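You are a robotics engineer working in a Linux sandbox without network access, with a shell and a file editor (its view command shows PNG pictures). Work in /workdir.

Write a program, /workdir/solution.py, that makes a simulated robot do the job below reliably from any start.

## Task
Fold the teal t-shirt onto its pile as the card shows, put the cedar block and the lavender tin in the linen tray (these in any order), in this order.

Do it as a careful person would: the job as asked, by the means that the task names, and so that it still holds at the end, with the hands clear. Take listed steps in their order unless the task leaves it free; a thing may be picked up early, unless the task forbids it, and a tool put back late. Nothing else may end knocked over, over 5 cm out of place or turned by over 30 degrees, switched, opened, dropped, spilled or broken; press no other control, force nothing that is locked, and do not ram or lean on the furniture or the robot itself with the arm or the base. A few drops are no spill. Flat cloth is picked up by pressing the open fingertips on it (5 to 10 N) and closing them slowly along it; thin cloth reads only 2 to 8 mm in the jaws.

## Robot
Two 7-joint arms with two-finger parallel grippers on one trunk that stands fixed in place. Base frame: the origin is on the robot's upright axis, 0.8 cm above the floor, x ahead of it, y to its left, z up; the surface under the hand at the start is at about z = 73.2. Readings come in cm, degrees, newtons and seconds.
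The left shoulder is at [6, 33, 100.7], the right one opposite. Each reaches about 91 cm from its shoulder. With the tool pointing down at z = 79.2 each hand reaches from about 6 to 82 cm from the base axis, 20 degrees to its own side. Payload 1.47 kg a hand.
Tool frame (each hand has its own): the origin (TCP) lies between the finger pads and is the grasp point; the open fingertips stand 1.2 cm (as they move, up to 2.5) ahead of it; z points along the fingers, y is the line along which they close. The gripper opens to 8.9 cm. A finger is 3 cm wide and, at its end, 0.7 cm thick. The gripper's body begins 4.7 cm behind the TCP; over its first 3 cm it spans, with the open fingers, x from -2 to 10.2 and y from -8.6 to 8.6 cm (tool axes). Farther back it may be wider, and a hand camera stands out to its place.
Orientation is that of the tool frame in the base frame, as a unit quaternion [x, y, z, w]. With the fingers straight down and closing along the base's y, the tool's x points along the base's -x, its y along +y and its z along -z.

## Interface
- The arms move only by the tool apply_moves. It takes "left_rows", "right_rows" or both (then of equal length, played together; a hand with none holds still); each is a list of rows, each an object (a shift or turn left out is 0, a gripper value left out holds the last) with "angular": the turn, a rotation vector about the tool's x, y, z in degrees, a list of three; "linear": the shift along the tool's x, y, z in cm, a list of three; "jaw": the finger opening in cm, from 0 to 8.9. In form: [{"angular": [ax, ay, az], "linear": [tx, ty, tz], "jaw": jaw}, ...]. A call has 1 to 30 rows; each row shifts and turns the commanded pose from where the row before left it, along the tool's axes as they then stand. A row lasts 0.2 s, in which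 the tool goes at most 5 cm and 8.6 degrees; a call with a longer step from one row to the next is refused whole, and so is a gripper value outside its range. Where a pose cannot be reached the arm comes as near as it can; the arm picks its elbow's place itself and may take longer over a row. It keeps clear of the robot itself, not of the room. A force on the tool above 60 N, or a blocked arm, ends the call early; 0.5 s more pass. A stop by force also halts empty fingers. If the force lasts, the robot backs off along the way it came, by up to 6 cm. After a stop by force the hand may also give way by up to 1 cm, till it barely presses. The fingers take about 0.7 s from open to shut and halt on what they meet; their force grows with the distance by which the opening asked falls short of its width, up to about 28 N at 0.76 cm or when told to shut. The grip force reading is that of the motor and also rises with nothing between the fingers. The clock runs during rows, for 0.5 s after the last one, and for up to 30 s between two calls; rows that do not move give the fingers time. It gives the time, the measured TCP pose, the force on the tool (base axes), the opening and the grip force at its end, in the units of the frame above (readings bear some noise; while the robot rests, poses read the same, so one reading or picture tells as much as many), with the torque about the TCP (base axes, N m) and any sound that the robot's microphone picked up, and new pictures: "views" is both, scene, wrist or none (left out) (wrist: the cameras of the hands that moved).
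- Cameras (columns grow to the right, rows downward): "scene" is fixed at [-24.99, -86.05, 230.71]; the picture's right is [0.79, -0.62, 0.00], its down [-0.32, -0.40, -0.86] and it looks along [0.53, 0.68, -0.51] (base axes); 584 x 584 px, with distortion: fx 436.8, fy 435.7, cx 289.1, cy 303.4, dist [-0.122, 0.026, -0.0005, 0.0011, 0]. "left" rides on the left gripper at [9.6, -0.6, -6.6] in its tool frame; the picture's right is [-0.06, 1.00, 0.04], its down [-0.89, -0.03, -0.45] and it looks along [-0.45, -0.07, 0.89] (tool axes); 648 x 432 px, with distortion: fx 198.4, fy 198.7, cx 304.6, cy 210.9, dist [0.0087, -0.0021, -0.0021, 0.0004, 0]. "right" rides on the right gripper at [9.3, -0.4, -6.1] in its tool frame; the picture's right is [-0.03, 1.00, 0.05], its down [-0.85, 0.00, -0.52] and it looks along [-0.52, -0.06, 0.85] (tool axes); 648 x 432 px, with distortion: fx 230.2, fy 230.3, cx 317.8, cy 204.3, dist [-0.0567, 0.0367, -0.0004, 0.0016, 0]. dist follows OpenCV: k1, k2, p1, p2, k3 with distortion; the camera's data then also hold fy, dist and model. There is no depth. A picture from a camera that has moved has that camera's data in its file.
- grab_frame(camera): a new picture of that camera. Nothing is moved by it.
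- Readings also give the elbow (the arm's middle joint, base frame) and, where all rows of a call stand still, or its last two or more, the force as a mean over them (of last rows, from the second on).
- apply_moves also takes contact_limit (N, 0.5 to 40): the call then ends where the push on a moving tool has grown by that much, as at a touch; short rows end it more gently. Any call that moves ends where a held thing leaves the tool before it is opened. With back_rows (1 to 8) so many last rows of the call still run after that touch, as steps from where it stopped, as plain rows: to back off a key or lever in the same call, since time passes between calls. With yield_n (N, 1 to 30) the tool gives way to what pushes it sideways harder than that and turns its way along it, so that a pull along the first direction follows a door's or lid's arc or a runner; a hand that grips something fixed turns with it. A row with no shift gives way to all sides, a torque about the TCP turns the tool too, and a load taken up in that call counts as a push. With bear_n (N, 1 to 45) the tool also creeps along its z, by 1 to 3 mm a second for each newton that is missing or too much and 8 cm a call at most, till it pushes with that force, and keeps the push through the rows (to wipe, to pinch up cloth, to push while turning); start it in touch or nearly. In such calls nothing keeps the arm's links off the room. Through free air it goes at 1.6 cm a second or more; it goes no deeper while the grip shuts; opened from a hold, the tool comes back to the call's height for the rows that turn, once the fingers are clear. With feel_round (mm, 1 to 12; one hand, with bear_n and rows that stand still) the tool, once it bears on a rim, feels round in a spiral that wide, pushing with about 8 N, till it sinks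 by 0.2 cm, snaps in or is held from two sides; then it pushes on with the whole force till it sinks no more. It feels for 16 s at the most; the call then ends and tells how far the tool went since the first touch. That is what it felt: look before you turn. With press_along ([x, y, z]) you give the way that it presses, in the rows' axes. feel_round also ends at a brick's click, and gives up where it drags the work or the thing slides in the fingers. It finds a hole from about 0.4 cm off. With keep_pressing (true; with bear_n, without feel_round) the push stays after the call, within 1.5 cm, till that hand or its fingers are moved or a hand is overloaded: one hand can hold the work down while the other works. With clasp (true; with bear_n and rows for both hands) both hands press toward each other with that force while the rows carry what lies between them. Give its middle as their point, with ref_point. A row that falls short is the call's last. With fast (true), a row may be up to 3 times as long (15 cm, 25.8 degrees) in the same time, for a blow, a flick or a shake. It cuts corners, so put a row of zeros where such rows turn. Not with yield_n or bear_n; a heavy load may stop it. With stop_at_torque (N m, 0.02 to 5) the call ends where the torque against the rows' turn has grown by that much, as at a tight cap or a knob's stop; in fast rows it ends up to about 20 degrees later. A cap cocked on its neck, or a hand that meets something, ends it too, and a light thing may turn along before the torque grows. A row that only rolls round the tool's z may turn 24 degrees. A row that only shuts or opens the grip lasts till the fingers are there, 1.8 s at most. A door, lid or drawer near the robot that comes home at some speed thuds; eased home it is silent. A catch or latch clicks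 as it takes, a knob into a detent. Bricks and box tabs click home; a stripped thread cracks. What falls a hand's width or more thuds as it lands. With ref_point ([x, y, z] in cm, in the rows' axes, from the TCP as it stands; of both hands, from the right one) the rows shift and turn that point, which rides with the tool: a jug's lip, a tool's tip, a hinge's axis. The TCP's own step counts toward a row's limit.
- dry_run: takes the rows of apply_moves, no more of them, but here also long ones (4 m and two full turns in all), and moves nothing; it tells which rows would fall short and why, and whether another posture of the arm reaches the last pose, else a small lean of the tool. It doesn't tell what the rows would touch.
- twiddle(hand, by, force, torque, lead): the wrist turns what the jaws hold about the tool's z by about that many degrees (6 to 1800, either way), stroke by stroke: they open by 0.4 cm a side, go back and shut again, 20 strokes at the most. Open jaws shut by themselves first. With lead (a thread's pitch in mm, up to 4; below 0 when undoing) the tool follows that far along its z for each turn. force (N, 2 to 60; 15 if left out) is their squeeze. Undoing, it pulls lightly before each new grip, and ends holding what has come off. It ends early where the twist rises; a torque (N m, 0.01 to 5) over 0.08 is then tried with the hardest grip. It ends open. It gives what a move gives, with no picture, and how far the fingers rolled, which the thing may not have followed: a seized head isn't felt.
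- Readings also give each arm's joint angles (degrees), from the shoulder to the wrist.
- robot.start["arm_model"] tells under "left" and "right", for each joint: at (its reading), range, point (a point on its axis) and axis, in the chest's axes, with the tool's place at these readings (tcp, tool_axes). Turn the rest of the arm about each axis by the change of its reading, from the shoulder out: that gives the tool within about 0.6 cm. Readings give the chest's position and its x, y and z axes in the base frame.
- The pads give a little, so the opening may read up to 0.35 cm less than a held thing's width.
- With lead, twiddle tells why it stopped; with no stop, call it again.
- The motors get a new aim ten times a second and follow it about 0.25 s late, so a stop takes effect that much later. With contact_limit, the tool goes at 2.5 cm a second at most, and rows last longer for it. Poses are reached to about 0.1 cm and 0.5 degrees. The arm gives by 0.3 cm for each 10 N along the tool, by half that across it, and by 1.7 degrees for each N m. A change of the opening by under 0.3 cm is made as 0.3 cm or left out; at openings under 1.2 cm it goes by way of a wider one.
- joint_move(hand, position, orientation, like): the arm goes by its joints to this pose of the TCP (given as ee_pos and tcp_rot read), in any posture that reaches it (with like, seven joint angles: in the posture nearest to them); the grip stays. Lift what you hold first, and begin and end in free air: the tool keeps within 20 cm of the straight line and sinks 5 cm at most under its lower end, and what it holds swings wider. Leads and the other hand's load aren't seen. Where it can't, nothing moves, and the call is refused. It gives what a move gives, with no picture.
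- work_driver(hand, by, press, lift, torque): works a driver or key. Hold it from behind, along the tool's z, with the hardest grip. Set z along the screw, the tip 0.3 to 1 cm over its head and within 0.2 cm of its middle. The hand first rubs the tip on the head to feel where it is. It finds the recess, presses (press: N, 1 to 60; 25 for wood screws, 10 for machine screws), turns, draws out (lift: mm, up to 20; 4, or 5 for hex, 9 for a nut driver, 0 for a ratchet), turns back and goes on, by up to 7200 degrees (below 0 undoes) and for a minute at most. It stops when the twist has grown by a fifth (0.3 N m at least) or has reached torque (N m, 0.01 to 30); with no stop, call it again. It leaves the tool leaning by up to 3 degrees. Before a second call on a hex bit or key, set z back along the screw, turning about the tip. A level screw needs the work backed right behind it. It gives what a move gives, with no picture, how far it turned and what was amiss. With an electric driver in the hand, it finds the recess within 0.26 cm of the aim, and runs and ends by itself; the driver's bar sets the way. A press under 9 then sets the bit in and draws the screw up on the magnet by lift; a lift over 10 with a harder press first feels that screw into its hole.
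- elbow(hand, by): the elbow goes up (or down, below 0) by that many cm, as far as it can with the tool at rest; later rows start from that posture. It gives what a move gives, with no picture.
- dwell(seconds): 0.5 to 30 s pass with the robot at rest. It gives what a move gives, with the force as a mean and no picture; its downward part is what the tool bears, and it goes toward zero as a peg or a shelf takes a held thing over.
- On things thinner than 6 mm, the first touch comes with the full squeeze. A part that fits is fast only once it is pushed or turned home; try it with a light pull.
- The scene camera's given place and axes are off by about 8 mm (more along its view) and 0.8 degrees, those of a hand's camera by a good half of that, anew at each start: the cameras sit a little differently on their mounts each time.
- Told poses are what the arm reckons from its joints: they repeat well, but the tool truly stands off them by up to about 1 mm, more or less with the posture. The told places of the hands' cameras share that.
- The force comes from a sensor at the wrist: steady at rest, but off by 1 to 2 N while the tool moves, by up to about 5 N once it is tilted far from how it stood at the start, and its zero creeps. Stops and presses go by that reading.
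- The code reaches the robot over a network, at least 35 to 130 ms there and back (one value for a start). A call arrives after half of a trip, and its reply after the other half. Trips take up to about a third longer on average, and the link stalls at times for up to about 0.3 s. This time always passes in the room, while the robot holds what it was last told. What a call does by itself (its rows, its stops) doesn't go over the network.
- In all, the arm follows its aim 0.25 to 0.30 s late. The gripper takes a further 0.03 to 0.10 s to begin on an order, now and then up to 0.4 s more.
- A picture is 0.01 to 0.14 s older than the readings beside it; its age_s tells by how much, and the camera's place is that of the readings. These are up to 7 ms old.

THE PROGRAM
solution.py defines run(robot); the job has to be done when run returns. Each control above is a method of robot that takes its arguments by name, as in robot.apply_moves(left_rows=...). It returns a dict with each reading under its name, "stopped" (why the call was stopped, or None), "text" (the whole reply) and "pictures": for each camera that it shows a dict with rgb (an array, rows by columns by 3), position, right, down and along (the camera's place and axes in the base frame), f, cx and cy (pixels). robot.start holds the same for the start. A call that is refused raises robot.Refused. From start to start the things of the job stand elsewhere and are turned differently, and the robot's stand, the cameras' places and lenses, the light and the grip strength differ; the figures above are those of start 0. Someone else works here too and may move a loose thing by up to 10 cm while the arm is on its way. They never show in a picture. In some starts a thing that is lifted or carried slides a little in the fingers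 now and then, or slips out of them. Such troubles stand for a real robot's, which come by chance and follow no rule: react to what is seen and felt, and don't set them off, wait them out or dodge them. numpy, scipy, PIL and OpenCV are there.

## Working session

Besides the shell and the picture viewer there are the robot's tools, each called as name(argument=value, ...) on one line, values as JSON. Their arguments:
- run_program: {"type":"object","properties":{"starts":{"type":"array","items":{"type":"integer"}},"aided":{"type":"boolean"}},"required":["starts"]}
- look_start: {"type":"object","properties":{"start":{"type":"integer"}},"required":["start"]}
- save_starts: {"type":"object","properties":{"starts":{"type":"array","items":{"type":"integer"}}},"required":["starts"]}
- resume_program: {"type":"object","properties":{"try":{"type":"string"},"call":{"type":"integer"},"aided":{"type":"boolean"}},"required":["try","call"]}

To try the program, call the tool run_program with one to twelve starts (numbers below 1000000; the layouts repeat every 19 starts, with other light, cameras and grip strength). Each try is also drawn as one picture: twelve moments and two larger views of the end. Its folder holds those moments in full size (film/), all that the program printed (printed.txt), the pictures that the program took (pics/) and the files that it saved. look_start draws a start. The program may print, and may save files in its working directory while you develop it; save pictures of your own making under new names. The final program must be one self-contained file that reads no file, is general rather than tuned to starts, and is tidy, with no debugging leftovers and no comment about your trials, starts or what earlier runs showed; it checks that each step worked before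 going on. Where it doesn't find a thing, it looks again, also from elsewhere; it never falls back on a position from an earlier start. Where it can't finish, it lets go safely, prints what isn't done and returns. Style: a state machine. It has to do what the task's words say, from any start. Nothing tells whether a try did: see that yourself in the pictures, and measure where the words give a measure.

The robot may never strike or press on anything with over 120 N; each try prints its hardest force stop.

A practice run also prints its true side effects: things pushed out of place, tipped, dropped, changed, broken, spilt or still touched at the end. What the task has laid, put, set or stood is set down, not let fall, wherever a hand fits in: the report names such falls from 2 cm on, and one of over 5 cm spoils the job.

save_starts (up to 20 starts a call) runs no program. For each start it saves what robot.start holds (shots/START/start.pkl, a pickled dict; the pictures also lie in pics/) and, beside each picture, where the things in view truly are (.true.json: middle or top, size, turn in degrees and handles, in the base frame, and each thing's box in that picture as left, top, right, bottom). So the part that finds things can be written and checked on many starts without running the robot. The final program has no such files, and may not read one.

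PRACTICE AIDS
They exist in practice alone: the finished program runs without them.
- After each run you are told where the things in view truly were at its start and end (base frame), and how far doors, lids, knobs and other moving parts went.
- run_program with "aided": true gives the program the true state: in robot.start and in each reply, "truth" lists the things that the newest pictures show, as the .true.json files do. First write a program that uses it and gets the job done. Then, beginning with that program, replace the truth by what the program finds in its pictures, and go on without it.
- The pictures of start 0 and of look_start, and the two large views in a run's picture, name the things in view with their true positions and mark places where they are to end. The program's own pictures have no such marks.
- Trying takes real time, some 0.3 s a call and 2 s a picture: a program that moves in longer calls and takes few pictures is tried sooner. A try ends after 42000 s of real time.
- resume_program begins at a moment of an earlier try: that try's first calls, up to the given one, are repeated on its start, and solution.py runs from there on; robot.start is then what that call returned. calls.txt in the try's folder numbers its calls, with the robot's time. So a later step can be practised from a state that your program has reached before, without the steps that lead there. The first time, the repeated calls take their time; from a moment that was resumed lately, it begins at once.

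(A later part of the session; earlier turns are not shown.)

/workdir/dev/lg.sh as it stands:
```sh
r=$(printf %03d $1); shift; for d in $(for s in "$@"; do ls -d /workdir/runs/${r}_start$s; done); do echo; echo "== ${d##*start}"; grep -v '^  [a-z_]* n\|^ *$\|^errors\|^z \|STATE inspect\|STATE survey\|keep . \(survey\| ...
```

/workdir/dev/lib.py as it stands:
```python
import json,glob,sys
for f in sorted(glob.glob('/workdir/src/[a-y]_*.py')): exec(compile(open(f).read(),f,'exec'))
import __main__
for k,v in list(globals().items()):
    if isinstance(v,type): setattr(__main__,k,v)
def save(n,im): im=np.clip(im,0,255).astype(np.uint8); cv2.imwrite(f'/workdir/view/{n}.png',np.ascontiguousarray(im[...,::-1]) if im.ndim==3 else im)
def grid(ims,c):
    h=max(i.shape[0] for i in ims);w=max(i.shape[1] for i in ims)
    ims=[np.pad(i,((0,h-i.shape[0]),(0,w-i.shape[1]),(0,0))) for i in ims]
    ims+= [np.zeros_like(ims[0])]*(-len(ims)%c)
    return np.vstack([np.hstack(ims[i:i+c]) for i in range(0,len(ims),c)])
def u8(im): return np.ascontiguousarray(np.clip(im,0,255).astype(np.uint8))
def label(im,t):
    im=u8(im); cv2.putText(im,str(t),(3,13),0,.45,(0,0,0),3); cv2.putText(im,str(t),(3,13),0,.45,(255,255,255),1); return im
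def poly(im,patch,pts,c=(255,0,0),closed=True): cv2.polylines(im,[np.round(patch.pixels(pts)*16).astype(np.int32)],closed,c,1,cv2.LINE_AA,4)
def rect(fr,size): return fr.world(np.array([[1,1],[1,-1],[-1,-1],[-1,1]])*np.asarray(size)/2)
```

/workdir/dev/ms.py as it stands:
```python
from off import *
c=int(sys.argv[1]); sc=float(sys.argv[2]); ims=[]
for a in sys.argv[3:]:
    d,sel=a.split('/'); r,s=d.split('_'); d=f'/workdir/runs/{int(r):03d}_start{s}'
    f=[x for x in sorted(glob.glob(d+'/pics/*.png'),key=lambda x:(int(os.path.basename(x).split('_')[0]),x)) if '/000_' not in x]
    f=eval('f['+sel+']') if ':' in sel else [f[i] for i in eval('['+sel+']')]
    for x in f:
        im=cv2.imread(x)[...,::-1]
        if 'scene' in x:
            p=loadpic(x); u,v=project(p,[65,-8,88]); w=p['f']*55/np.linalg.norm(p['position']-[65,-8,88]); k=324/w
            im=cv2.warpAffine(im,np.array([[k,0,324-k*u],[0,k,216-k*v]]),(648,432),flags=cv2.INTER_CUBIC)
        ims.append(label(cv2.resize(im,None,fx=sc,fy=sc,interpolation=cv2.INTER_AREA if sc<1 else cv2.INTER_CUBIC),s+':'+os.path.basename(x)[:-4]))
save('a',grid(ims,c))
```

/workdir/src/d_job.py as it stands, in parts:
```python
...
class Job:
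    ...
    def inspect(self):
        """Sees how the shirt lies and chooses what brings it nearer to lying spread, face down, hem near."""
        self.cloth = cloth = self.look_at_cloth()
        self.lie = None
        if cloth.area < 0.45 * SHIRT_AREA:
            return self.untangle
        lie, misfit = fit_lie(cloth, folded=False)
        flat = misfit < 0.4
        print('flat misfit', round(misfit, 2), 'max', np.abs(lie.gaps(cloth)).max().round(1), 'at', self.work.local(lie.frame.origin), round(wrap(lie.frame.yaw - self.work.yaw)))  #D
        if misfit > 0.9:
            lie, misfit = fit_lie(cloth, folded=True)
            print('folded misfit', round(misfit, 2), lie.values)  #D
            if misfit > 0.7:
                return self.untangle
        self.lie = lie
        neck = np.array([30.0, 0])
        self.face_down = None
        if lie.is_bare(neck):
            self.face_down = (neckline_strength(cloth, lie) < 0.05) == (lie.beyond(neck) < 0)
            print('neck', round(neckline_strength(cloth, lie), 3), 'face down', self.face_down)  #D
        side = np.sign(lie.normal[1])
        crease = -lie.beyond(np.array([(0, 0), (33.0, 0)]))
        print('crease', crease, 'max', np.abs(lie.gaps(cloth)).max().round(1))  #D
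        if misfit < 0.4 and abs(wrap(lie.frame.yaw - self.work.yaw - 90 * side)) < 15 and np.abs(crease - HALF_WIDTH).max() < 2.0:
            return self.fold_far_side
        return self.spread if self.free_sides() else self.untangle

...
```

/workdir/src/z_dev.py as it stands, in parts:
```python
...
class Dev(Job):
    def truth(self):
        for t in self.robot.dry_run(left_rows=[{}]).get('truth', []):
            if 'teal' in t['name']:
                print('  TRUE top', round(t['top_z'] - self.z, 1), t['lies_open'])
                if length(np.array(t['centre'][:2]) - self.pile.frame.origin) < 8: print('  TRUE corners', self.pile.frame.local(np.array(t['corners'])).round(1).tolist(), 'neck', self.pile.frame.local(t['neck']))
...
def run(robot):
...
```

run_program(starts=[11,30,49,68,87,106,125,0,1,2,5,7], aided=true)

```text
start 11: the program ran to its end; ended at 273 s after 122 calls; force stops 0; side effects: baby tee is still touched; picture: runs/016_start11/film.png
truly, at the start (base frame, cm): teal baby t-shirt middle [69.1, -11.4, 74.5], its own corners (two of the hem, then the upper outer ends) [[52.7, 4.2, 74.4], [49.4, -22.5, 74.7], [75.3, -33.3, 74.5], [80.4, 8.2, 74.5]], the middle of its top edge [85.1, -13.4, 74.4], 100% lying open; cedar block middle [61.3, 29.3, 75.2], turned -73.0 degrees; linen tray top [64.4, -53.7, 74.6], turned -98.0 degrees; lavender tin middle [59.9, 15.2, 75.3], turned 0.0 degrees
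truly, at the end (base frame, cm): teal baby t-shirt middle [68.4, -22.7, 76.7], its own corners (two of the hem, then the upper outer ends) [[69.5, -39.6, 88.6], [68.6, -29.5, 74.4], [66.1, -6.5, 75.4], [58.0, -20.2, 75.2]], the middle of its top edge [69.8, -9.8, 76.6], 42% lying open; cedar block middle [61.3, 29.3, 75.2], turned -73.0 degrees; linen tray top [64.4, -53.7, 74.6], turned -98.0 degrees; lavender tin middle [59.9, 15.2, 75.3], turned 0.0 degrees; folded baby t-shirt middle [59.7, -53.6, 77.6], turned -97.0 degrees; folded baby t-shirt middle [60.4, -53.0, 75.6], turned -100.0 degrees; linen tray middle [64.4, -53.7, 75.3], turned -98.0 degrees; folding card middle [88.2, -53.2, 85.9], turned -95.0 degrees
truly, parts that move: brown carton left bottom flap turns from 90 (shut) to 0 (open) degrees: 0 at the start, 0 to 0 on the way, 0 at the end; brown carton back bottom flap turns from 90 (shut) to 0 (open) degrees: 0 at the start, 0 to 0 on the way, 0 at the end; brown carton back wall turns from 90 (shut) to 0 (open) degrees: 178 at the start, 178 to 178 on the way, 178 at the end; brown carton front bottom flap turns from 90 (shut) to 0 (open) degrees: 0 at the start, 0 to 0 on the way, 0 at the end

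start 30: the program ran to its end; ended at 287 s after 131 calls; force stops 0; side effects: none; picture: runs/016_start30/film.png
truly, at the start (base frame, cm): teal baby t-shirt middle [69.1, -11.4, 74.5], its own corners (two of the hem, then the upper outer ends) [[52.7, 4.2, 74.4], [49.4, -22.5, 74.7], [75.3, -33.3, 74.5], [80.4, 8.2, 74.5]], the middle of its top edge [85.1, -13.4, 74.4], 100% lying open; cedar block middle [61.3, 29.3, 75.2], turned -73.0 degrees; linen tray top [64.4, -53.7, 74.6], turned -98.0 degrees; lavender tin middle [59.9, 15.2, 75.3], turned 0.0 degrees
truly, at the end (base frame, cm): teal baby t-shirt middle [74.3, -8.9, 74.7], its own corners (two of the hem, then the upper outer ends) [[71.4, -6.1, 74.4], [82.5, 11.1, 75.1], [57.9, 1.3, 74.8], [81.4, -29.7, 74.7]], the middle of its top edge [64.1, -18.6, 74.4], 72% lying open; cedar block middle [61.3, 29.3, 75.2], turned -73.0 degrees; linen tray top [64.4, -53.7, 74.6], turned -98.0 degrees; lavender tin middle [59.9, 15.2, 75.3], turned 0.0 degrees; folding card middle [88.2, -53.2, 85.9], turned -95.0 degrees; linen tray middle [64.4, -53.7, 75.3], turned -98.0 degrees; folded baby t-shirt middle [60.4, -53.0, 75.6], turned -100.0 degrees; folded baby t-shirt middle [59.7, -53.6, 77.6], turned -97.0 degrees
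truly, parts that move: brown carton left bottom flap turns from 90 (shut) to 0 (open) degrees: 0 at the start, 0 to 0 on the way, 0 at the end; brown carton back bottom flap turns from 90 (shut) to 0 (open) degrees: 0 at the start, 0 to 0 on the way, 0 at the end; brown carton back wall turns from 90 (shut) to 0 (open) degrees: 178 at the start, 178 to 178 on the way, 178 at the end; brown carton back top flap turns from 90 (shut) to 0 (open) degrees: 0 at the start, 0 to 0 on the way, 0 at the end; brown carton front bottom flap turns from 90 (shut) to 0 (open) degrees: 0 at the start, 0 to 0 on the way, 0 at the end

start 49: the program ran to its end; ended at 255 s after 120 calls; force stops 0; side effects: none; picture: runs/016_start49/film.png
truly, at the start (base frame, cm): teal baby t-shirt middle [69.1, -11.4, 74.5], its own corners (two of the hem, then the upper outer ends) [[52.7, 4.2, 74.4], [49.4, -22.5, 74.7], [75.3, -33.3, 74.5], [80.4, 8.2, 74.5]], the middle of its top edge [85.1, -13.4, 74.4], 100% lying open; cedar block middle [61.3, 29.3, 75.2], turned -73.0 degrees; linen tray top [64.4, -53.7, 74.6], turned -98.0 degrees; lavender tin middle [59.9, 15.2, 75.3], turned 0.0 degrees; folded baby t-shirt middle [59.7, -53.6, 77.6], turned -97.0 degrees; folded baby t-shirt middle [60.4, -53.0, 75.6], turned -100.0 degrees; linen tray middle [64.4, -53.7, 75.3], turned -98.0 degrees; folding card middle [88.2, -53.2, 85.9], turned -95.0 degrees
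truly, at the end (base frame, cm): teal baby t-shirt middle [61.2, -9.7, 74.9], its own corners (two of the hem, then the upper outer ends) [[56.7, -24.7, 76.4], [71.0, -26.4, 74.7], [77.4, -4.5, 74.4], [64.3, -3.2, 75.2]], the middle of its top edge [58.0, 4.9, 74.4], 65% lying open; cedar block middle [61.3, 29.3, 75.2], turned -73.0 degrees; linen tray top [64.4, -53.7, 74.6], turned -98.0 degrees; folded baby t-shirt middle [59.7, -53.6, 77.6], turned -97.0 degrees; folded baby t-shirt middle [60.4, -53.0, 75.6], turned -100.0 degrees; linen tray middle [64.4, -53.7, 75.3], turned -98.0 degrees; folding card middle [88.2, -53.2, 85.9], turned -95.0 degrees; brown carton back wall middle [54.2, -26.6, 40.9], turned to 178.0 degrees (shut 90.0, open 0.0); brown carton back top flap middle [61.7, -32.2, 40.9], turned to 0.0 degrees (shut 90.0, open 0.0); brown carton left wall middle [66.5, -10.2, 40.6], turned to 2.0 degrees (shut 90.0, open 0.0); brown carton left bottom flap middle [59.4, -4.8, 40.6], turned to 0.0 degrees (shut 90.0, open 0.0); rose soap middle [65.4, 13.1, 42.2], turned -92.0 degrees; brown carton back bottom flap middle [46.7, -20.9, 40.9], turned to 0.0 degrees (shut 90.0, open 0.0)
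truly, parts that move: brown carton left bottom flap turns from 90 (shut) to 0 (open) degrees: 0 at the start, 0 to 0 on the way, 0 at the end; brown carton left wall turns from 90 (shut) to 0 (open) degrees: 2 at the start, 2 to 2 on the way, 2 at the end; brown carton front bottom flap turns from 90 (shut) to 0 (open) degrees: 0 at the start, 0 to 0 on the way, 0 at the end; brown carton back bottom flap turns from 90 (shut) to 0 (open) degrees: 0 at the start, 0 to 0 on the way, 0 at the end; brown carton back wall turns from 90 (shut) to 0 (open) degrees: 178 at the start, 178 to 178 on the way, 178 at the end; brown carton back top flap turns from 90 (shut) to 0 (open) degrees: 0 at the start, 0 to 0 on the way, 0 at the end

start 68: the program ran to its end; ended at 242 s after 111 calls; force stops 0; side effects: none; picture: runs/016_start68/film.png
truly, at the start (base frame, cm): teal baby t-shirt middle [69.1, -11.4, 74.5], its own corners (two of the hem, then the upper outer ends) [[52.7, 4.2, 74.4], [49.4, -22.5, 74.7], [75.3, -33.3, 74.5], [80.4, 8.2, 74.5]], the middle of its top edge [85.1, -13.4, 74.4], 100% lying open; cedar block middle [61.3, 29.3, 75.2], turned -73.0 degrees; linen tray top [64.4, -53.7, 74.6], turned -98.0 degrees; lavender tin middle [59.9, 15.2, 75.3], turned 0.0 degrees
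truly, at the end (base frame, cm): teal baby t-shirt middle [72.7, -7.9, 75.1], its own corners (two of the hem, then the upper outer ends) [[74.0, -1.3, 74.5], [78.0, 3.7, 74.4], [54.8, -1.4, 74.9], [80.7, -24.6, 75.5]], the middle of its top edge [65.5, -20.1, 75.0], 69% lying open; cedar block middle [61.3, 29.3, 75.2], turned -73.0 degrees; linen tray top [64.4, -53.7, 74.6], turned -98.0 degrees; lavender tin middle [59.9, 15.2, 75.3], turned 0.0 degrees; folded baby t-shirt middle [59.7, -53.6, 77.6], turned -97.0 degrees; folded baby t-shirt middle [60.4, -53.0, 75.6], turned -100.0 degrees
truly, parts that move: brown carton left bottom flap turns from 90 (shut) to 0 (open) degrees: 0 at the start, 0 to 0 on the way, 0 at the end; brown carton front bottom flap turns from 90 (shut) to 0 (open) degrees: 0 at the start, 0 to 0 on the way, 0 at the end; brown carton back top flap turns from 90 (shut) to 0 (open) degrees: 0 at the start, 0 to 0 on the way, 0 at the end; brown carton back bottom flap turns from 90 (shut) to 0 (open) degrees: 0 at the start, 0 to 0 on the way, 0 at the end; brown carton back wall turns from 90 (shut) to 0 (open) degrees: 178 at the start, 178 to 178 on the way, 178 at the end

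start 87: the program ran to its end; ended at 245 s after 116 calls; force stops 0; side effects: none; picture: runs/016_start87/film.png
truly, at the start (base frame, cm): teal baby t-shirt middle [69.1, -11.4, 74.5], its own corners (two of the hem, then the upper outer ends) [[52.7, 4.2, 74.4], [49.4, -22.5, 74.7], [75.3, -33.3, 74.5], [80.4, 8.2, 74.5]], the middle of its top edge [85.1, -13.4, 74.4], 100% lying open; cedar block middle [61.3, 29.3, 75.2], turned -73.0 degrees; linen tray top [64.4, -53.7, 74.6], turned -98.0 degrees; lavender tin middle [59.9, 15.2, 75.3], turned 0.0 degrees
truly, at the end (base frame, cm): teal baby t-shirt middle [59.3, -8.1, 75.1], its own corners (two of the hem, then the upper outer ends) [[63.1, -25.3, 75.9], [56.7, -25.5, 75.7], [64.6, -0.1, 75.8], [53.7, -0.2, 76.7]], the middle of its top edge [60.9, 7.1, 74.4], 49% lying open; cedar block middle [61.3, 29.3, 75.2], turned -73.0 degrees; linen tray top [64.4, -53.7, 74.6], turned -98.0 degrees; lavender tin middle [59.9, 15.2, 75.3], turned 0.0 degrees; folded baby t-shirt middle [59.7, -53.6, 77.6], turned -97.0 degrees; folded baby t-shirt middle [60.4, -53.0, 75.6], turned -100.0 degrees; linen tray middle [64.4, -53.7, 75.3], turned -98.0 degrees
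truly, parts that move: brown carton left bottom flap turns from 90 (shut) to 0 (open) degrees: 0 at the start, 0 to 0 on the way, 0 at the end; brown carton back top flap turns from 90 (shut) to 0 (open) degrees: 0 at the start, 0 to 0 on the way, 0 at the end; brown carton back bottom flap turns from 90 (shut) to 0 (open) degrees: 0 at the start, 0 to 0 on the way, 0 at the end; brown carton back wall turns from 90 (shut) to 0 (open) degrees: 178 at the start, 178 to 178 on the way, 178 at the end; brown carton front bottom flap turns from 90 (shut) to 0 (open) degrees: 0 at the start, 0 to 0 on the way, 0 at the end

start 106: the program ran to its end; ended at 273 s after 118 calls; force stops 0; side effects: none; picture: runs/016_start106/film.png
truly, at the start (base frame, cm): teal baby t-shirt middle [69.1, -11.4, 74.5], its own corners (two of the hem, then the upper outer ends) [[52.7, 4.2, 74.4], [49.4, -22.5, 74.7], [75.3, -33.3, 74.5], [80.4, 8.2, 74.5]], the middle of its top edge [85.1, -13.4, 74.4], 100% lying open; cedar block middle [61.3, 29.3, 75.2], turned -73.0 degrees; linen tray top [64.4, -53.7, 74.6], turned -98.0 degrees; lavender tin middle [59.9, 15.2, 75.3], turned 0.0 degrees; folded baby t-shirt middle [59.7, -53.6, 77.6], turned -97.0 degrees; folded baby t-shirt middle [60.4, -53.0, 75.6], turned -100.0 degrees; linen tray middle [64.4, -53.7, 75.3], turned -98.0 degrees
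truly, at the end (base frame, cm): teal baby t-shirt middle [76.7, -11.4, 75.0], its own corners (two of the hem, then the upper outer ends) [[80.4, 8.8, 75.5], [64.1, -4.3, 74.4], [75.0, -28.3, 74.3], [67.6, -5.1, 74.3]], the middle of its top edge [77.0, -23.5, 74.4], 46% lying open; cedar block middle [61.3, 29.3, 75.2], turned -73.0 degrees; linen tray top [64.4, -53.7, 74.6], turned -98.0 degrees; lavender tin middle [59.9, 15.7, 75.3], turned -1.0 degrees; folding card middle [88.2, -53.2, 85.9], turned -95.0 degrees; linen tray middle [64.4, -53.7, 75.3], turned -98.0 degrees; folded baby t-shirt middle [60.4, -53.0, 75.6], turned -100.0 degrees; folded baby t-shirt middle [59.7, -53.6, 77.6], turned -97.0 degrees
truly, parts that move: brown carton back bottom flap turns from 90 (shut) to 0 (open) degrees: 0 at the start, 0 to 0 on the way, 0 at the end; brown carton back wall turns from 90 (shut) to 0 (open) degrees: 178 at the start, 178 to 178 on the way, 178 at the end; brown carton back top flap turns from 90 (shut) to 0 (open) degrees: 0 at the start, 0 to 0 on the way, 0 at the end; brown carton left bottom flap turns from 90 (shut) to 0 (open) degrees: 0 at the start, 0 to 0 on the way, 0 at the end; brown carton front bottom flap turns from 90 (shut) to 0 (open) degrees: 0 at the start, 0 to 0 on the way, 0 at the end

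start 125: the program ran to its end; ended at 243 s after 117 calls; force stops 0; side effects: none; picture: runs/016_start125/film.png
truly, at the start (base frame, cm): teal baby t-shirt middle [69.1, -11.4, 74.5], its own corners (two of the hem, then the upper outer ends) [[52.7, 4.2, 74.4], [49.4, -22.5, 74.7], [75.3, -33.3, 74.5], [80.4, 8.2, 74.5]], the middle of its top edge [85.1, -13.4, 74.4], 100% lying open; cedar block middle [61.3, 29.3, 75.2], turned -73.0 degrees; linen tray top [64.4, -53.7, 74.6], turned -98.0 degrees; lavender tin middle [59.9, 15.2, 75.3], turned 0.0 degrees; folded baby t-shirt middle [59.7, -53.6, 77.6], turned -97.0 degrees; folded baby t-shirt middle [60.4, -53.0, 75.6], turned -100.0 degrees; linen tray middle [64.4, -53.7, 75.3], turned -98.0 degrees
truly, at the end (base frame, cm): teal baby t-shirt middle [60.7, -8.2, 75.3], its own corners (two of the hem, then the upper outer ends) [[57.0, 5.9, 77.8], [70.1, 5.5, 74.9], [77.1, -12.0, 74.8], [63.5, -18.0, 75.4]], the middle of its top edge [58.1, -21.3, 74.4], 55% lying open; cedar block middle [61.3, 29.3, 75.2], turned -73.0 degrees; lavender tin middle [59.9, 15.2, 75.3], turned 0.0 degrees; folded baby t-shirt middle [60.4, -53.0, 75.6], turned -100.0 degrees; folded baby t-shirt middle [59.7, -53.6, 77.6], turned -97.0 degrees; linen tray middle [64.4, -53.7, 75.3], turned -98.0 degrees; folding card middle [88.2, -53.2, 85.9], turned -95.0 degrees; brown carton left top flap middle [73.7, -15.6, 40.6], turned to 0.0 degrees (shut 90.0, open 0.0); brown carton left wall middle [66.5, -10.2, 40.6], turned to 2.0 degrees (shut 90.0, open 0.0); brown carton left bottom flap middle [59.4, -4.8, 40.6], turned to 0.0 degrees (shut 90.0, open 0.0)
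truly, parts that move: brown carton left bottom flap turns from 90 (shut) to 0 (open) degrees: 0 at the start, 0 to 0 on the way, 0 at the end; brown carton left wall turns from 90 (shut) to 0 (open) degrees: 2 at the start, 2 to 2 on the way, 2 at the end; brown carton left top flap turns from 90 (shut) to 0 (open) degrees: 0 at the start, 0 to 0 on the way, 0 at the end; brown carton back bottom flap turns from 90 (shut) to 0 (open) degrees: 0 at the start, 0 to 0 on the way, 0 at the end; brown carton back wall turns from 90 (shut) to 0 (open) degrees: 178 at the start, 178 to 178 on the way, 178 at the end; brown carton back top flap turns from 90 (shut) to 0 (open) degrees: 0 at the start, 0 to 0 on the way, 0 at the end; brown carton front bottom flap turns from 90 (shut) to 0 (open) degrees: 0 at the start, 0 to 0 on the way, 0 at the end

start 0: the program ran to its end; ended at 274 s after 116 calls; force stops 0; side effects: none; picture: runs/016_start0/film.png
truly, at the start (base frame, cm): teal baby t-shirt middle [76.3, 33.1, 76.2], its own corners (two of the hem, then the upper outer ends) [[79.0, 34.5, 73.3], [81.6, 28.3, 73.3], [79.8, 25.3, 73.2], [70.8, 38.8, 73.4]], the middle of its top edge [77.6, 30.4, 76.9], 23% lying open; cedar block middle [55.1, 48.0, 74.2], turned -113.0 degrees; linen tray top [68.2, -31.5, 73.6], turned -89.0 degrees; lavender tin middle [60.8, 32.9, 74.3], turned -24.0 degrees; folded baby t-shirt middle [63.5, -32.1, 76.6], turned -88.0 degrees; folded baby t-shirt middle [64.0, -31.5, 74.6], turned -91.0 degrees; linen tray middle [68.2, -31.5, 74.3], turned -89.0 degrees; folding card middle [92.1, -31.7, 84.8], turned -88.0 degrees
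truly, at the end (base frame, cm): teal baby t-shirt middle [73.7, 7.5, 73.6], its own corners (two of the hem, then the upper outer ends) [[71.3, 4.5, 73.3], [81.1, -12.4, 73.3], [57.1, -2.1, 74.2], [81.9, 27.7, 73.8]], the middle of its top edge [64.1, 17.7, 73.3], 71% lying open; cedar block middle [55.1, 48.0, 74.2], turned -113.0 degrees; linen tray top [68.2, -31.5, 73.6], turned -89.0 degrees; lavender tin middle [60.8, 32.9, 74.3], turned -24.0 degrees; folding card middle [92.1, -31.7, 84.8], turned -88.0 degrees; linen tray middle [68.2, -31.5, 74.3], turned -89.0 degrees; folded baby t-shirt middle [64.0, -31.5, 74.6], turned -91.0 degrees; folded baby t-shirt middle [63.5, -32.1, 76.6], turned -88.0 degrees
truly, parts that move: brown carton back wall turns from 90 (shut) to 0 (open) degrees: 178 at the start, 178 to 178 on the way, 178 at the end; brown carton back bottom flap turns from 90 (shut) to 0 (open) degrees: 0 at the start, 0 to 0 on the way, 0 at the end; brown carton back top flap turns from 90 (shut) to 0 (open) degrees: 0 at the start, 0 to 0 on the way, 0 at the end

start 1: the program ran to its end; ended at 258 s after 113 calls; force stops 0; side effects: none; picture: runs/016_start1/film.png
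truly, at the start (base frame, cm): teal baby t-shirt middle [79.9, 12.0, 78.3], its own corners (two of the hem, then the upper outer ends) [[84.9, 15.4, 75.1], [81.4, 14.1, 75.1], [71.9, 17.4, 75.6], [82.8, 2.7, 75.1]], the middle of its top edge [71.4, 8.0, 75.7], 24% lying open; cedar block middle [59.1, 25.7, 75.9], turned -95.0 degrees; linen tray top [65.2, -46.6, 75.4], turned -92.0 degrees; lavender tin middle [59.2, 11.0, 76.1], turned -18.0 degrees; folded baby t-shirt middle [60.7, -47.0, 78.4], turned -91.0 degrees; folded baby t-shirt middle [61.2, -46.4, 76.4], turned -93.0 degrees
truly, at the end (base frame, cm): teal baby t-shirt middle [62.1, -6.7, 75.5], its own corners (two of the hem, then the upper outer ends) [[57.5, -23.5, 75.6], [71.2, -24.6, 75.5], [78.2, -0.4, 75.1], [66.5, 1.4, 76.6]], the middle of its top edge [59.0, 8.3, 75.7], 70% lying open; cedar block middle [59.1, 25.7, 75.9], turned -95.0 degrees; linen tray top [65.2, -46.6, 75.4], turned -92.0 degrees; lavender tin middle [59.2, 11.0, 76.1], turned -18.0 degrees; folded baby t-shirt middle [60.7, -47.0, 78.4], turned -91.0 degrees; folded baby t-shirt middle [61.2, -46.4, 76.4], turned -93.0 degrees; linen tray middle [65.2, -46.6, 76.1], turned -92.0 degrees; folding card middle [87.7, -53.8, 86.6], turned -95.0 degrees; brown carton back bottom flap middle [67.3, -31.9, 41.6], turned to 0.0 degrees (shut 90.0, open 0.0); brown carton left bottom flap middle [55.3, -15.2, 41.3], turned to 0.0 degrees (shut 90.0, open 0.0); brown carton front bottom flap middle [57.1, -18.3, 40.6], turned to 0.0 degrees (shut 90.0, open 0.0); brown carton left wall middle [62.6, -9.8, 41.3], turned to 2.0 degrees (shut 90.0, open 0.0)
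truly, parts that move: brown carton left wall turns from 90 (shut) to 0 (open) degrees: 2 at the start, 2 to 2 on the way, 2 at the end; brown carton left bottom flap turns from 90 (shut) to 0 (open) degrees: 0 at the start, 0 to 0 on the way, 0 at the end; brown carton front bottom flap turns from 90 (shut) to 0 (open) degrees: 0 at the start, 0 to 0 on the way, 0 at the end; brown carton back bottom flap turns from 90 (shut) to 0 (open) degrees: 0 at the start, 0 to 0 on the way, 0 at the end

start 2: the program ran to its end; ended at 254 s after 122 calls; force stops 0; side effects: none; picture: runs/016_start2/film.png
truly, at the start (base frame, cm): teal baby t-shirt middle [80.7, 21.4, 76.8], its own corners (two of the hem, then the upper outer ends) [[78.0, 20.3, 73.9], [75.8, 26.6, 73.9], [77.7, 29.4, 73.8], [85.8, 15.3, 74.0]], the middle of its top edge [79.6, 24.2, 77.5], 22% lying open; cedar block middle [63.7, 38.1, 74.7], turned -48.0 degrees; linen tray top [67.3, -42.4, 74.2], turned -97.0 degrees; lavender tin middle [60.9, 23.9, 74.8], turned 10.0 degrees; folded baby t-shirt middle [62.2, -42.4, 77.2], turned -95.0 degrees; folded baby t-shirt middle [62.8, -41.8, 75.2], turned -98.0 degrees; linen tray middle [67.3, -42.4, 74.9], turned -97.0 degrees
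truly, at the end (base frame, cm): teal baby t-shirt middle [61.9, 0.4, 74.4], its own corners (two of the hem, then the upper outer ends) [[57.8, -16.2, 74.9], [70.6, -16.8, 74.9], [78.8, 6.8, 74.5], [65.5, 9.1, 75.3]], the middle of its top edge [59.5, 15.6, 74.0], 69% lying open; cedar block middle [63.7, 38.1, 74.7], turned -48.0 degrees; linen tray top [67.3, -42.4, 74.2], turned -97.0 degrees; folded baby t-shirt middle [62.2, -42.4, 77.2], turned -95.0 degrees; folded baby t-shirt middle [62.8, -41.8, 75.2], turned -98.0 degrees; linen tray middle [67.3, -42.4, 74.9], turned -97.0 degrees; folding card middle [91.1, -41.6, 85.4], turned -94.0 degrees
truly, parts that move: brown carton left bottom flap turns from 90 (shut) to 0 (open) degrees: 0 at the start, 0 to 0 on the way, 0 at the end; brown carton front bottom flap turns from 90 (shut) to 0 (open) degrees: 0 at the start, 0 to 0 on the way, 0 at the end; brown carton back bottom flap turns from 90 (shut) to 0 (open) degrees: 0 at the start, 0 to 0 on the way, 0 at the end

start 5: the program ran to its end; ended at 248 s after 104 calls; force stops 0; side effects: none; picture: runs/016_start5/film.png
truly, at the start (base frame, cm): teal baby t-shirt middle [77.7, 35.9, 77.5], its own corners (two of the hem, then the upper outer ends) [[73.3, 31.7, 74.3], [76.5, 33.6, 74.3], [86.4, 31.7, 74.7], [73.4, 44.6, 74.2]], the middle of its top edge [85.5, 41.1, 74.8], 24% lying open; cedar block middle [55.1, 47.4, 75.1], turned -71.0 degrees; linen tray top [73.3, -26.0, 74.5], turned -87.0 degrees; lavender tin middle [56.2, 34.6, 75.3], turned 36.0 degrees; folded baby t-shirt middle [68.4, -26.8, 77.5], turned -86.0 degrees; folded baby t-shirt middle [68.9, -26.1, 75.5], turned -88.0 degrees;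 linen tray middle [73.3, -26.0, 75.2], turned -87.0 degrees
truly, at the end (base frame, cm): teal baby t-shirt middle [62.3, 13.3, 74.7], its own corners (two of the hem, then the upper outer ends) [[68.1, 31.8, 74.7], [57.5, 28.8, 75.3], [67.2, 4.0, 76.2], [79.3, 9.5, 74.9]], the middle of its top edge [61.8, -2.3, 74.4], 67% lying open; cedar block middle [55.1, 47.4, 75.1], turned -71.0 degrees; linen tray top [73.3, -26.0, 74.5], turned -87.0 degrees; lavender tin middle [56.2, 34.6, 75.3], turned 36.0 degrees; folded baby t-shirt middle [68.9, -26.1, 75.5], turned -88.0 degrees; folded baby t-shirt middle [68.4, -26.8, 77.5], turned -86.0 degrees; linen tray middle [73.3, -26.0, 75.2], turned -87.0 degrees; folding card middle [96.1, -23.1, 85.8], turned -84.0 degrees; olive soap middle [54.9, 36.0, 42.0], turned -86.0 degrees; brown carton left bottom flap middle [61.4, 21.1, 40.5], turned to 0.0 degrees (shut 90.0, open 0.0); brown carton back top flap middle [63.3, -6.4, 40.8], turned to 0.0 degrees (shut 90.0, open 0.0)
truly, parts that move: brown carton back wall turns from 90 (shut) to 0 (open) degrees: 178 at the start, 178 to 178 on the way, 178 at the end; brown carton back top flap turns from 90 (shut) to 0 (open) degrees: 0 at the start, 0 to 0 on the way, 0 at the end; brown carton back bottom flap turns from 90 (shut) to 0 (open) degrees: 0 at the start, 0 to 0 on the way, 0 at the end; brown carton left bottom flap turns from 90 (shut) to 0 (open) degrees: 0 at the start, 0 to 0 on the way, 0 at the end

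start 7: the program ran to its end; ended at 258 s after 110 calls; force stops 0; side effects: none; picture: runs/016_start7/film.png
truly, at the start (base frame, cm): teal baby t-shirt middle [77.9, 19.0, 77.6], its own corners (two of the hem, then the upper outer ends) [[81.3, 23.5, 74.9], [83.2, 15.4, 74.9], [80.1, 9.4, 76.0], [72.0, 16.1, 74.9]], the middle of its top edge [74.6, 14.1, 80.5], 24% lying open; cedar block middle [59.8, 36.1, 75.8], turned -85.0 degrees; linen tray top [66.6, -45.3, 75.1], turned -101.0 degrees; lavender tin middle [61.1, 26.0, 75.9], turned 6.0 degrees; folded baby t-shirt middle [61.9, -44.9, 78.2], turned -100.0 degrees; folded baby t-shirt middle [62.5, -44.4, 76.2], turned -102.0 degrees
truly, at the end (base frame, cm): teal baby t-shirt middle [76.1, -3.6, 75.6], its own corners (two of the hem, then the upper outer ends) [[64.4, 2.0, 76.6], [82.0, 16.5, 75.0], [63.5, 3.0, 74.9], [75.9, -21.2, 75.3]], the middle of its top edge [75.7, -14.8, 74.9], 49% lying open; cedar block middle [59.8, 36.1, 75.8], turned -85.0 degrees; lavender tin middle [61.1, 26.0, 75.9], turned 6.0 degrees; folding card middle [90.8, -42.5, 86.4], turned -91.0 degrees; linen tray middle [66.6, -45.3, 75.8], turned -101.0 degrees; folded baby t-shirt middle [62.5, -44.4, 76.2], turned -102.0 degrees; folded baby t-shirt middle [61.9, -44.9, 78.2], turned -100.0 degrees
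truly, parts that move: brown carton left wall turns from 90 (shut) to 0 (open) degrees: 2 at the start, 2 to 2 on the way, 2 at the end; brown carton left bottom flap turns from 90 (shut) to 0 (open) degrees: 0 at the start, 0 to 0 on the way, 0 at the end; brown carton front bottom flap turns from 90 (shut) to 0 (open) degrees: 0 at the start, 0 to 0 on the way, 0 at the end; brown carton back bottom flap turns from 90 (shut) to 0 (open) degrees: 0 at the start, 0 to 0 on the way, 0 at the end
```

```bash
cd /workdir/dev; sh lg.sh 16 11 30 87 0 1 | sed 's/flat misfit [^f>c]*//g; s/folded misfit \([0-9.]*\) \[[^]]*\]/fm \1/g; s/TRUE top//g; s/face down/fd/g' | cut -c1-1100; python3 kv.py 9 3.1 '16_11/cloth@1:' '16_30/cloth@1:' '16_49/cloth@1:' '16_87/cloth@1:' '16_125/cloth@1:' '16_0/cloth@1:' '16_1/cloth@1:' '16_2/cloth@1:' '16_5/cloth@1:'
```

```text
== 11
#3   0.8 1.0 ck 0.126 fd False crease [116.7 83.7] max 0.5 >spread spread left 112 35 20 #4   4.6 0.43 >untangle HITCH the cloth is not in the fingers >recover #5   4.6 0.43 >untangle span 36.6 #8   3.2 0.49 fm 0.76 >untangle span 40.9 #11   2.3 0.59 fm 0.36 neck -0.01 fd True crease [-11.1 14.8] max 2.5 >spread spread left 72 35 20 #12   3.5 0.57 fm 0.93 >untangle HITCH a move by the joints was refused: it found no way there; nothing moved 
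== 30
#3   0.8 1.0 ck 0.158 fd False crease [116.7 83.7] max 0.6 >spread spread left 112 35 20 #4   4.0 0.48 fm 1.28 >untangle span 40.8 #7   2.9 0.7 fm 0.22 neck 0.009 fd True crease [-8.7 16.6] max 2.1 >spread spread right 110 35 20 #8   1.9 0.7 fm 0.38 crease [5.7 5.7] max 2.1 >fold_far_side near crease [-5.9 -6.1] [1.9 3. ] #9   2.6 0.5 >turn_strip #10   2.5 0.49 >fold_hem strip [35.3 16.1] [1.8 8.6] -2.6 #11   4.2 0.31 >stack packet [20. 19.] width 17.7 edge at [11.2 -1.9] stack 45 -6 HITCH a pinch took no cloth >recover #12   3.9 0.31 >untangle span 42.8 
== 87
#3   0.8 1.0 ck 0.13 fd False crease [116.7 83.7] max 0.5 >spread spread left 112 35 20 #4   4.4 0.51 fm 0.94 >untangle span 38.4 #7   3.8 0.61 fm 0.28 crease [ 8. -1.7] max 3.4 >spread spread left 3 35 20 #8   4.1 0.65 fm 0.37 crease [1.4 7.1] max 2.0 >spread spread left 31 35 20 #9   2.6 0.67 fm 0.24 crease [5.5 3.9] max 1.9 >spread spread left 15 35 20 #10   2.4 0.71 fm 0.38 crease [5.3 7.3] max 1.5 >spread spread left 20 35 20 #11   2.3 0.71 fm 0.27 crease [5.6 7.1] max 1.5 >fold_far_side near crease [5.8 7.1] [3.1 2.5] #12   3.1 0.49 
== 0
#3   9.6 0.23 >untangle span 40.1 #6   2.5 0.72 fm 0.4 neck 0.003 fd True crease [-7.8 17.3] max 2.8 >untangle HITCH stopped in row 4 (right hand): the held thing left the tool; the commanded pose is now the measured one >recover #7   2.4 0.72 fm 0.39 neck 0.002 fd True crease [-7.8 17.2] max 2.7 >untangle span 42.1 #10   2.0 0.72 fm 0.24 neck -0.003 fd True crease [-8.1 17.4] max 2.1 >spread spread left 107 35 20 #11   2.1 0.67 fm 0.57 crease [4.3 6.8] max 2.6 >untangle span 42.2 
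== 1
#3   11.3 0.24 >untangle span 38.3 #6   2.9 0.65 fm 0.33 crease [ 22.5 -10.4] max 2.7 >spread spread left 69 35 20 #7   2.9 0.68 fm 0.25 crease [4.5 5.1] max 1.3 >spread spread left 23 35 20 #8   2.6 0.68 fm 0.28 crease [4.7 5.7] max 1.3 >spread spread left 17 35 20 #9   2.5 0.7 fm 0.2 crease [4.7 6. ] max 1.3 >spread spread left 21 35 20 #10   2.8 0.73 fm 0.32 crease [5.3 7.7] max 1.5 >spread spread left 19 35 20 #11   2.3 0.71 fm 0.18 crease [5. 5.4] max 1.2 >spread spread left 18 35 20 
```

View /workdir/view/a.png

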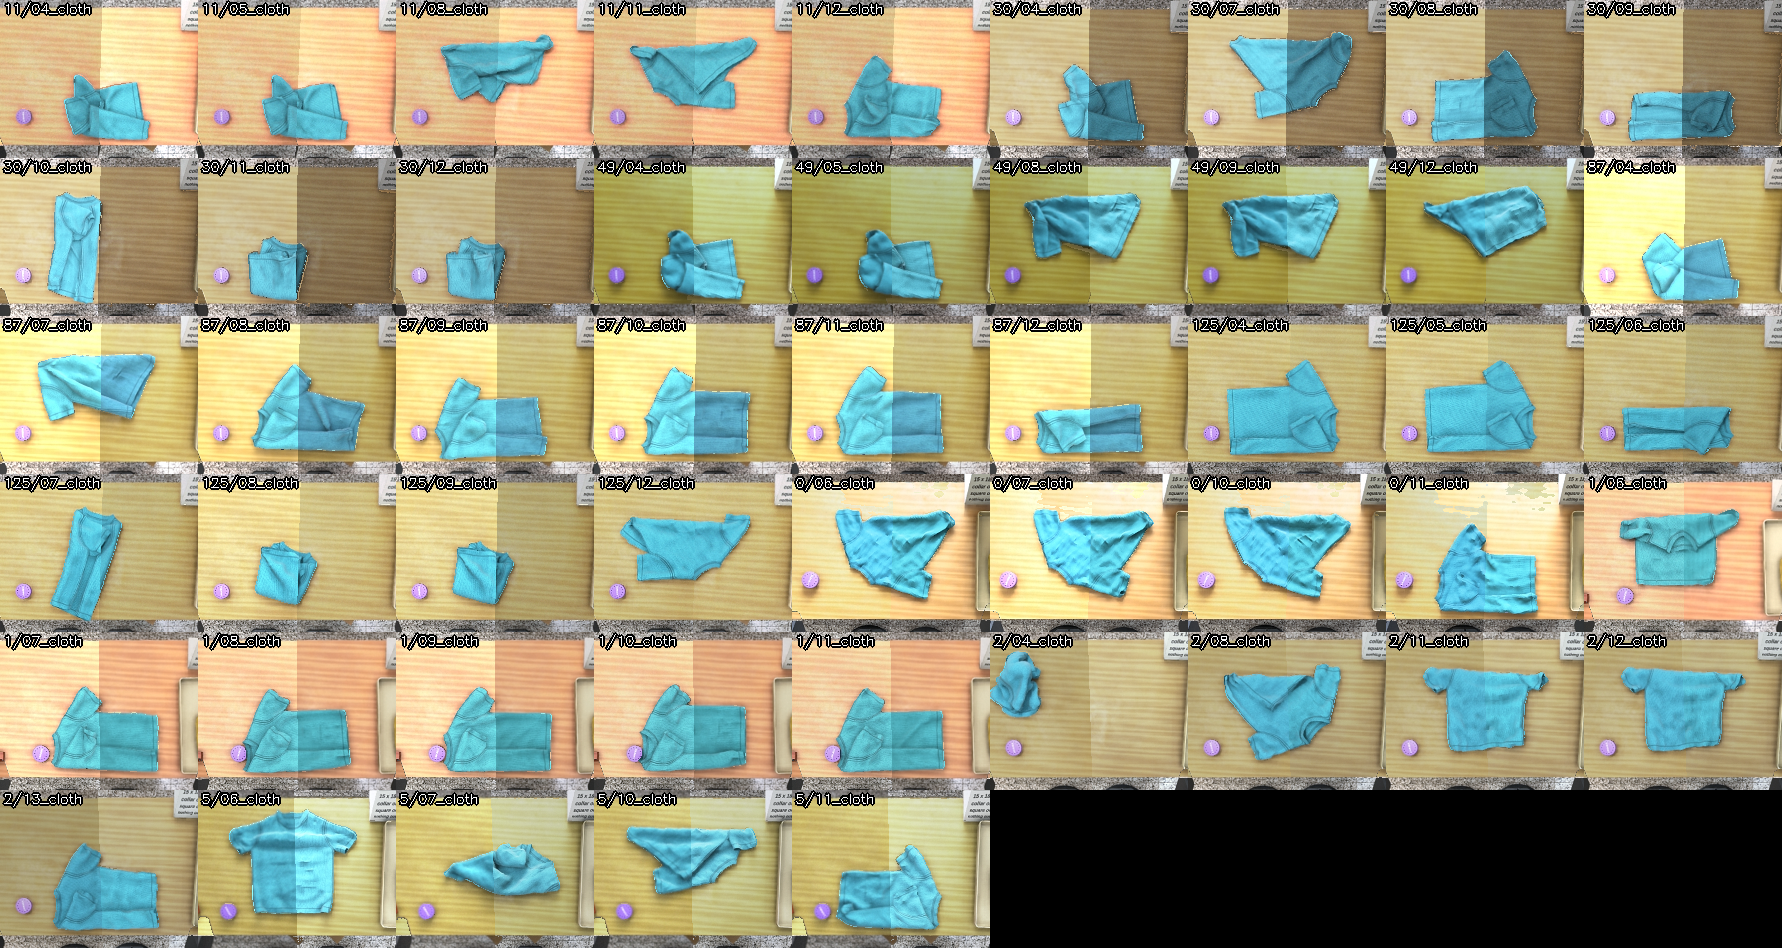

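```bash
cd /workdir/dev; R=20 python3 kv.py 5 8.5 16_125/4,6,7,8 16_1/9 16_30/4,8,9,10,11; cp ../view/a.png ../view/b.png; cat > mp.py <<'E'
"""mp.py cols scale run_start/pattern@slice"""
import sys,glob,os,subprocess
args=[]
for a in sys.argv[3:]:
    d,sel=a.split('/'); r,s=d.split('_'); pat,sl=sel.split('@')
    f=[x for x in sorted(glob.glob(f'/workdir/runs/{int(r):03d}_start{s}/pics/*.png'),key=lambda x:(int(os.path.basename(x).split('_')[0]),x)) if '/000_' not in x]
    idx=eval(str([i for i,x in enumerate(f) if pat in os.path.basename(x)])+'['+sl+']'); args.append(d+'/'+','.join(map(str,idx)))
subprocess.run(['python3','ms.py',*sys.argv[1:3],*args])
E
python3 mp.py 4 0.65 16_30/scene@:2 16_125/scene@:2 16_1/scene@2:6; python3 -c "
import cv2,numpy as np
a=cv2.imread('../view/a.png');b=cv2.imread('../view/b.png');w=max(a.shape[1],b.shape[1]);cv2.imwrite('../view/a.png',np.vstack([np.pad(i,((0,0),(0,w-i.shape[1]),(0,0))) for i in (b,a)]))"
```

```text
(no output)
```

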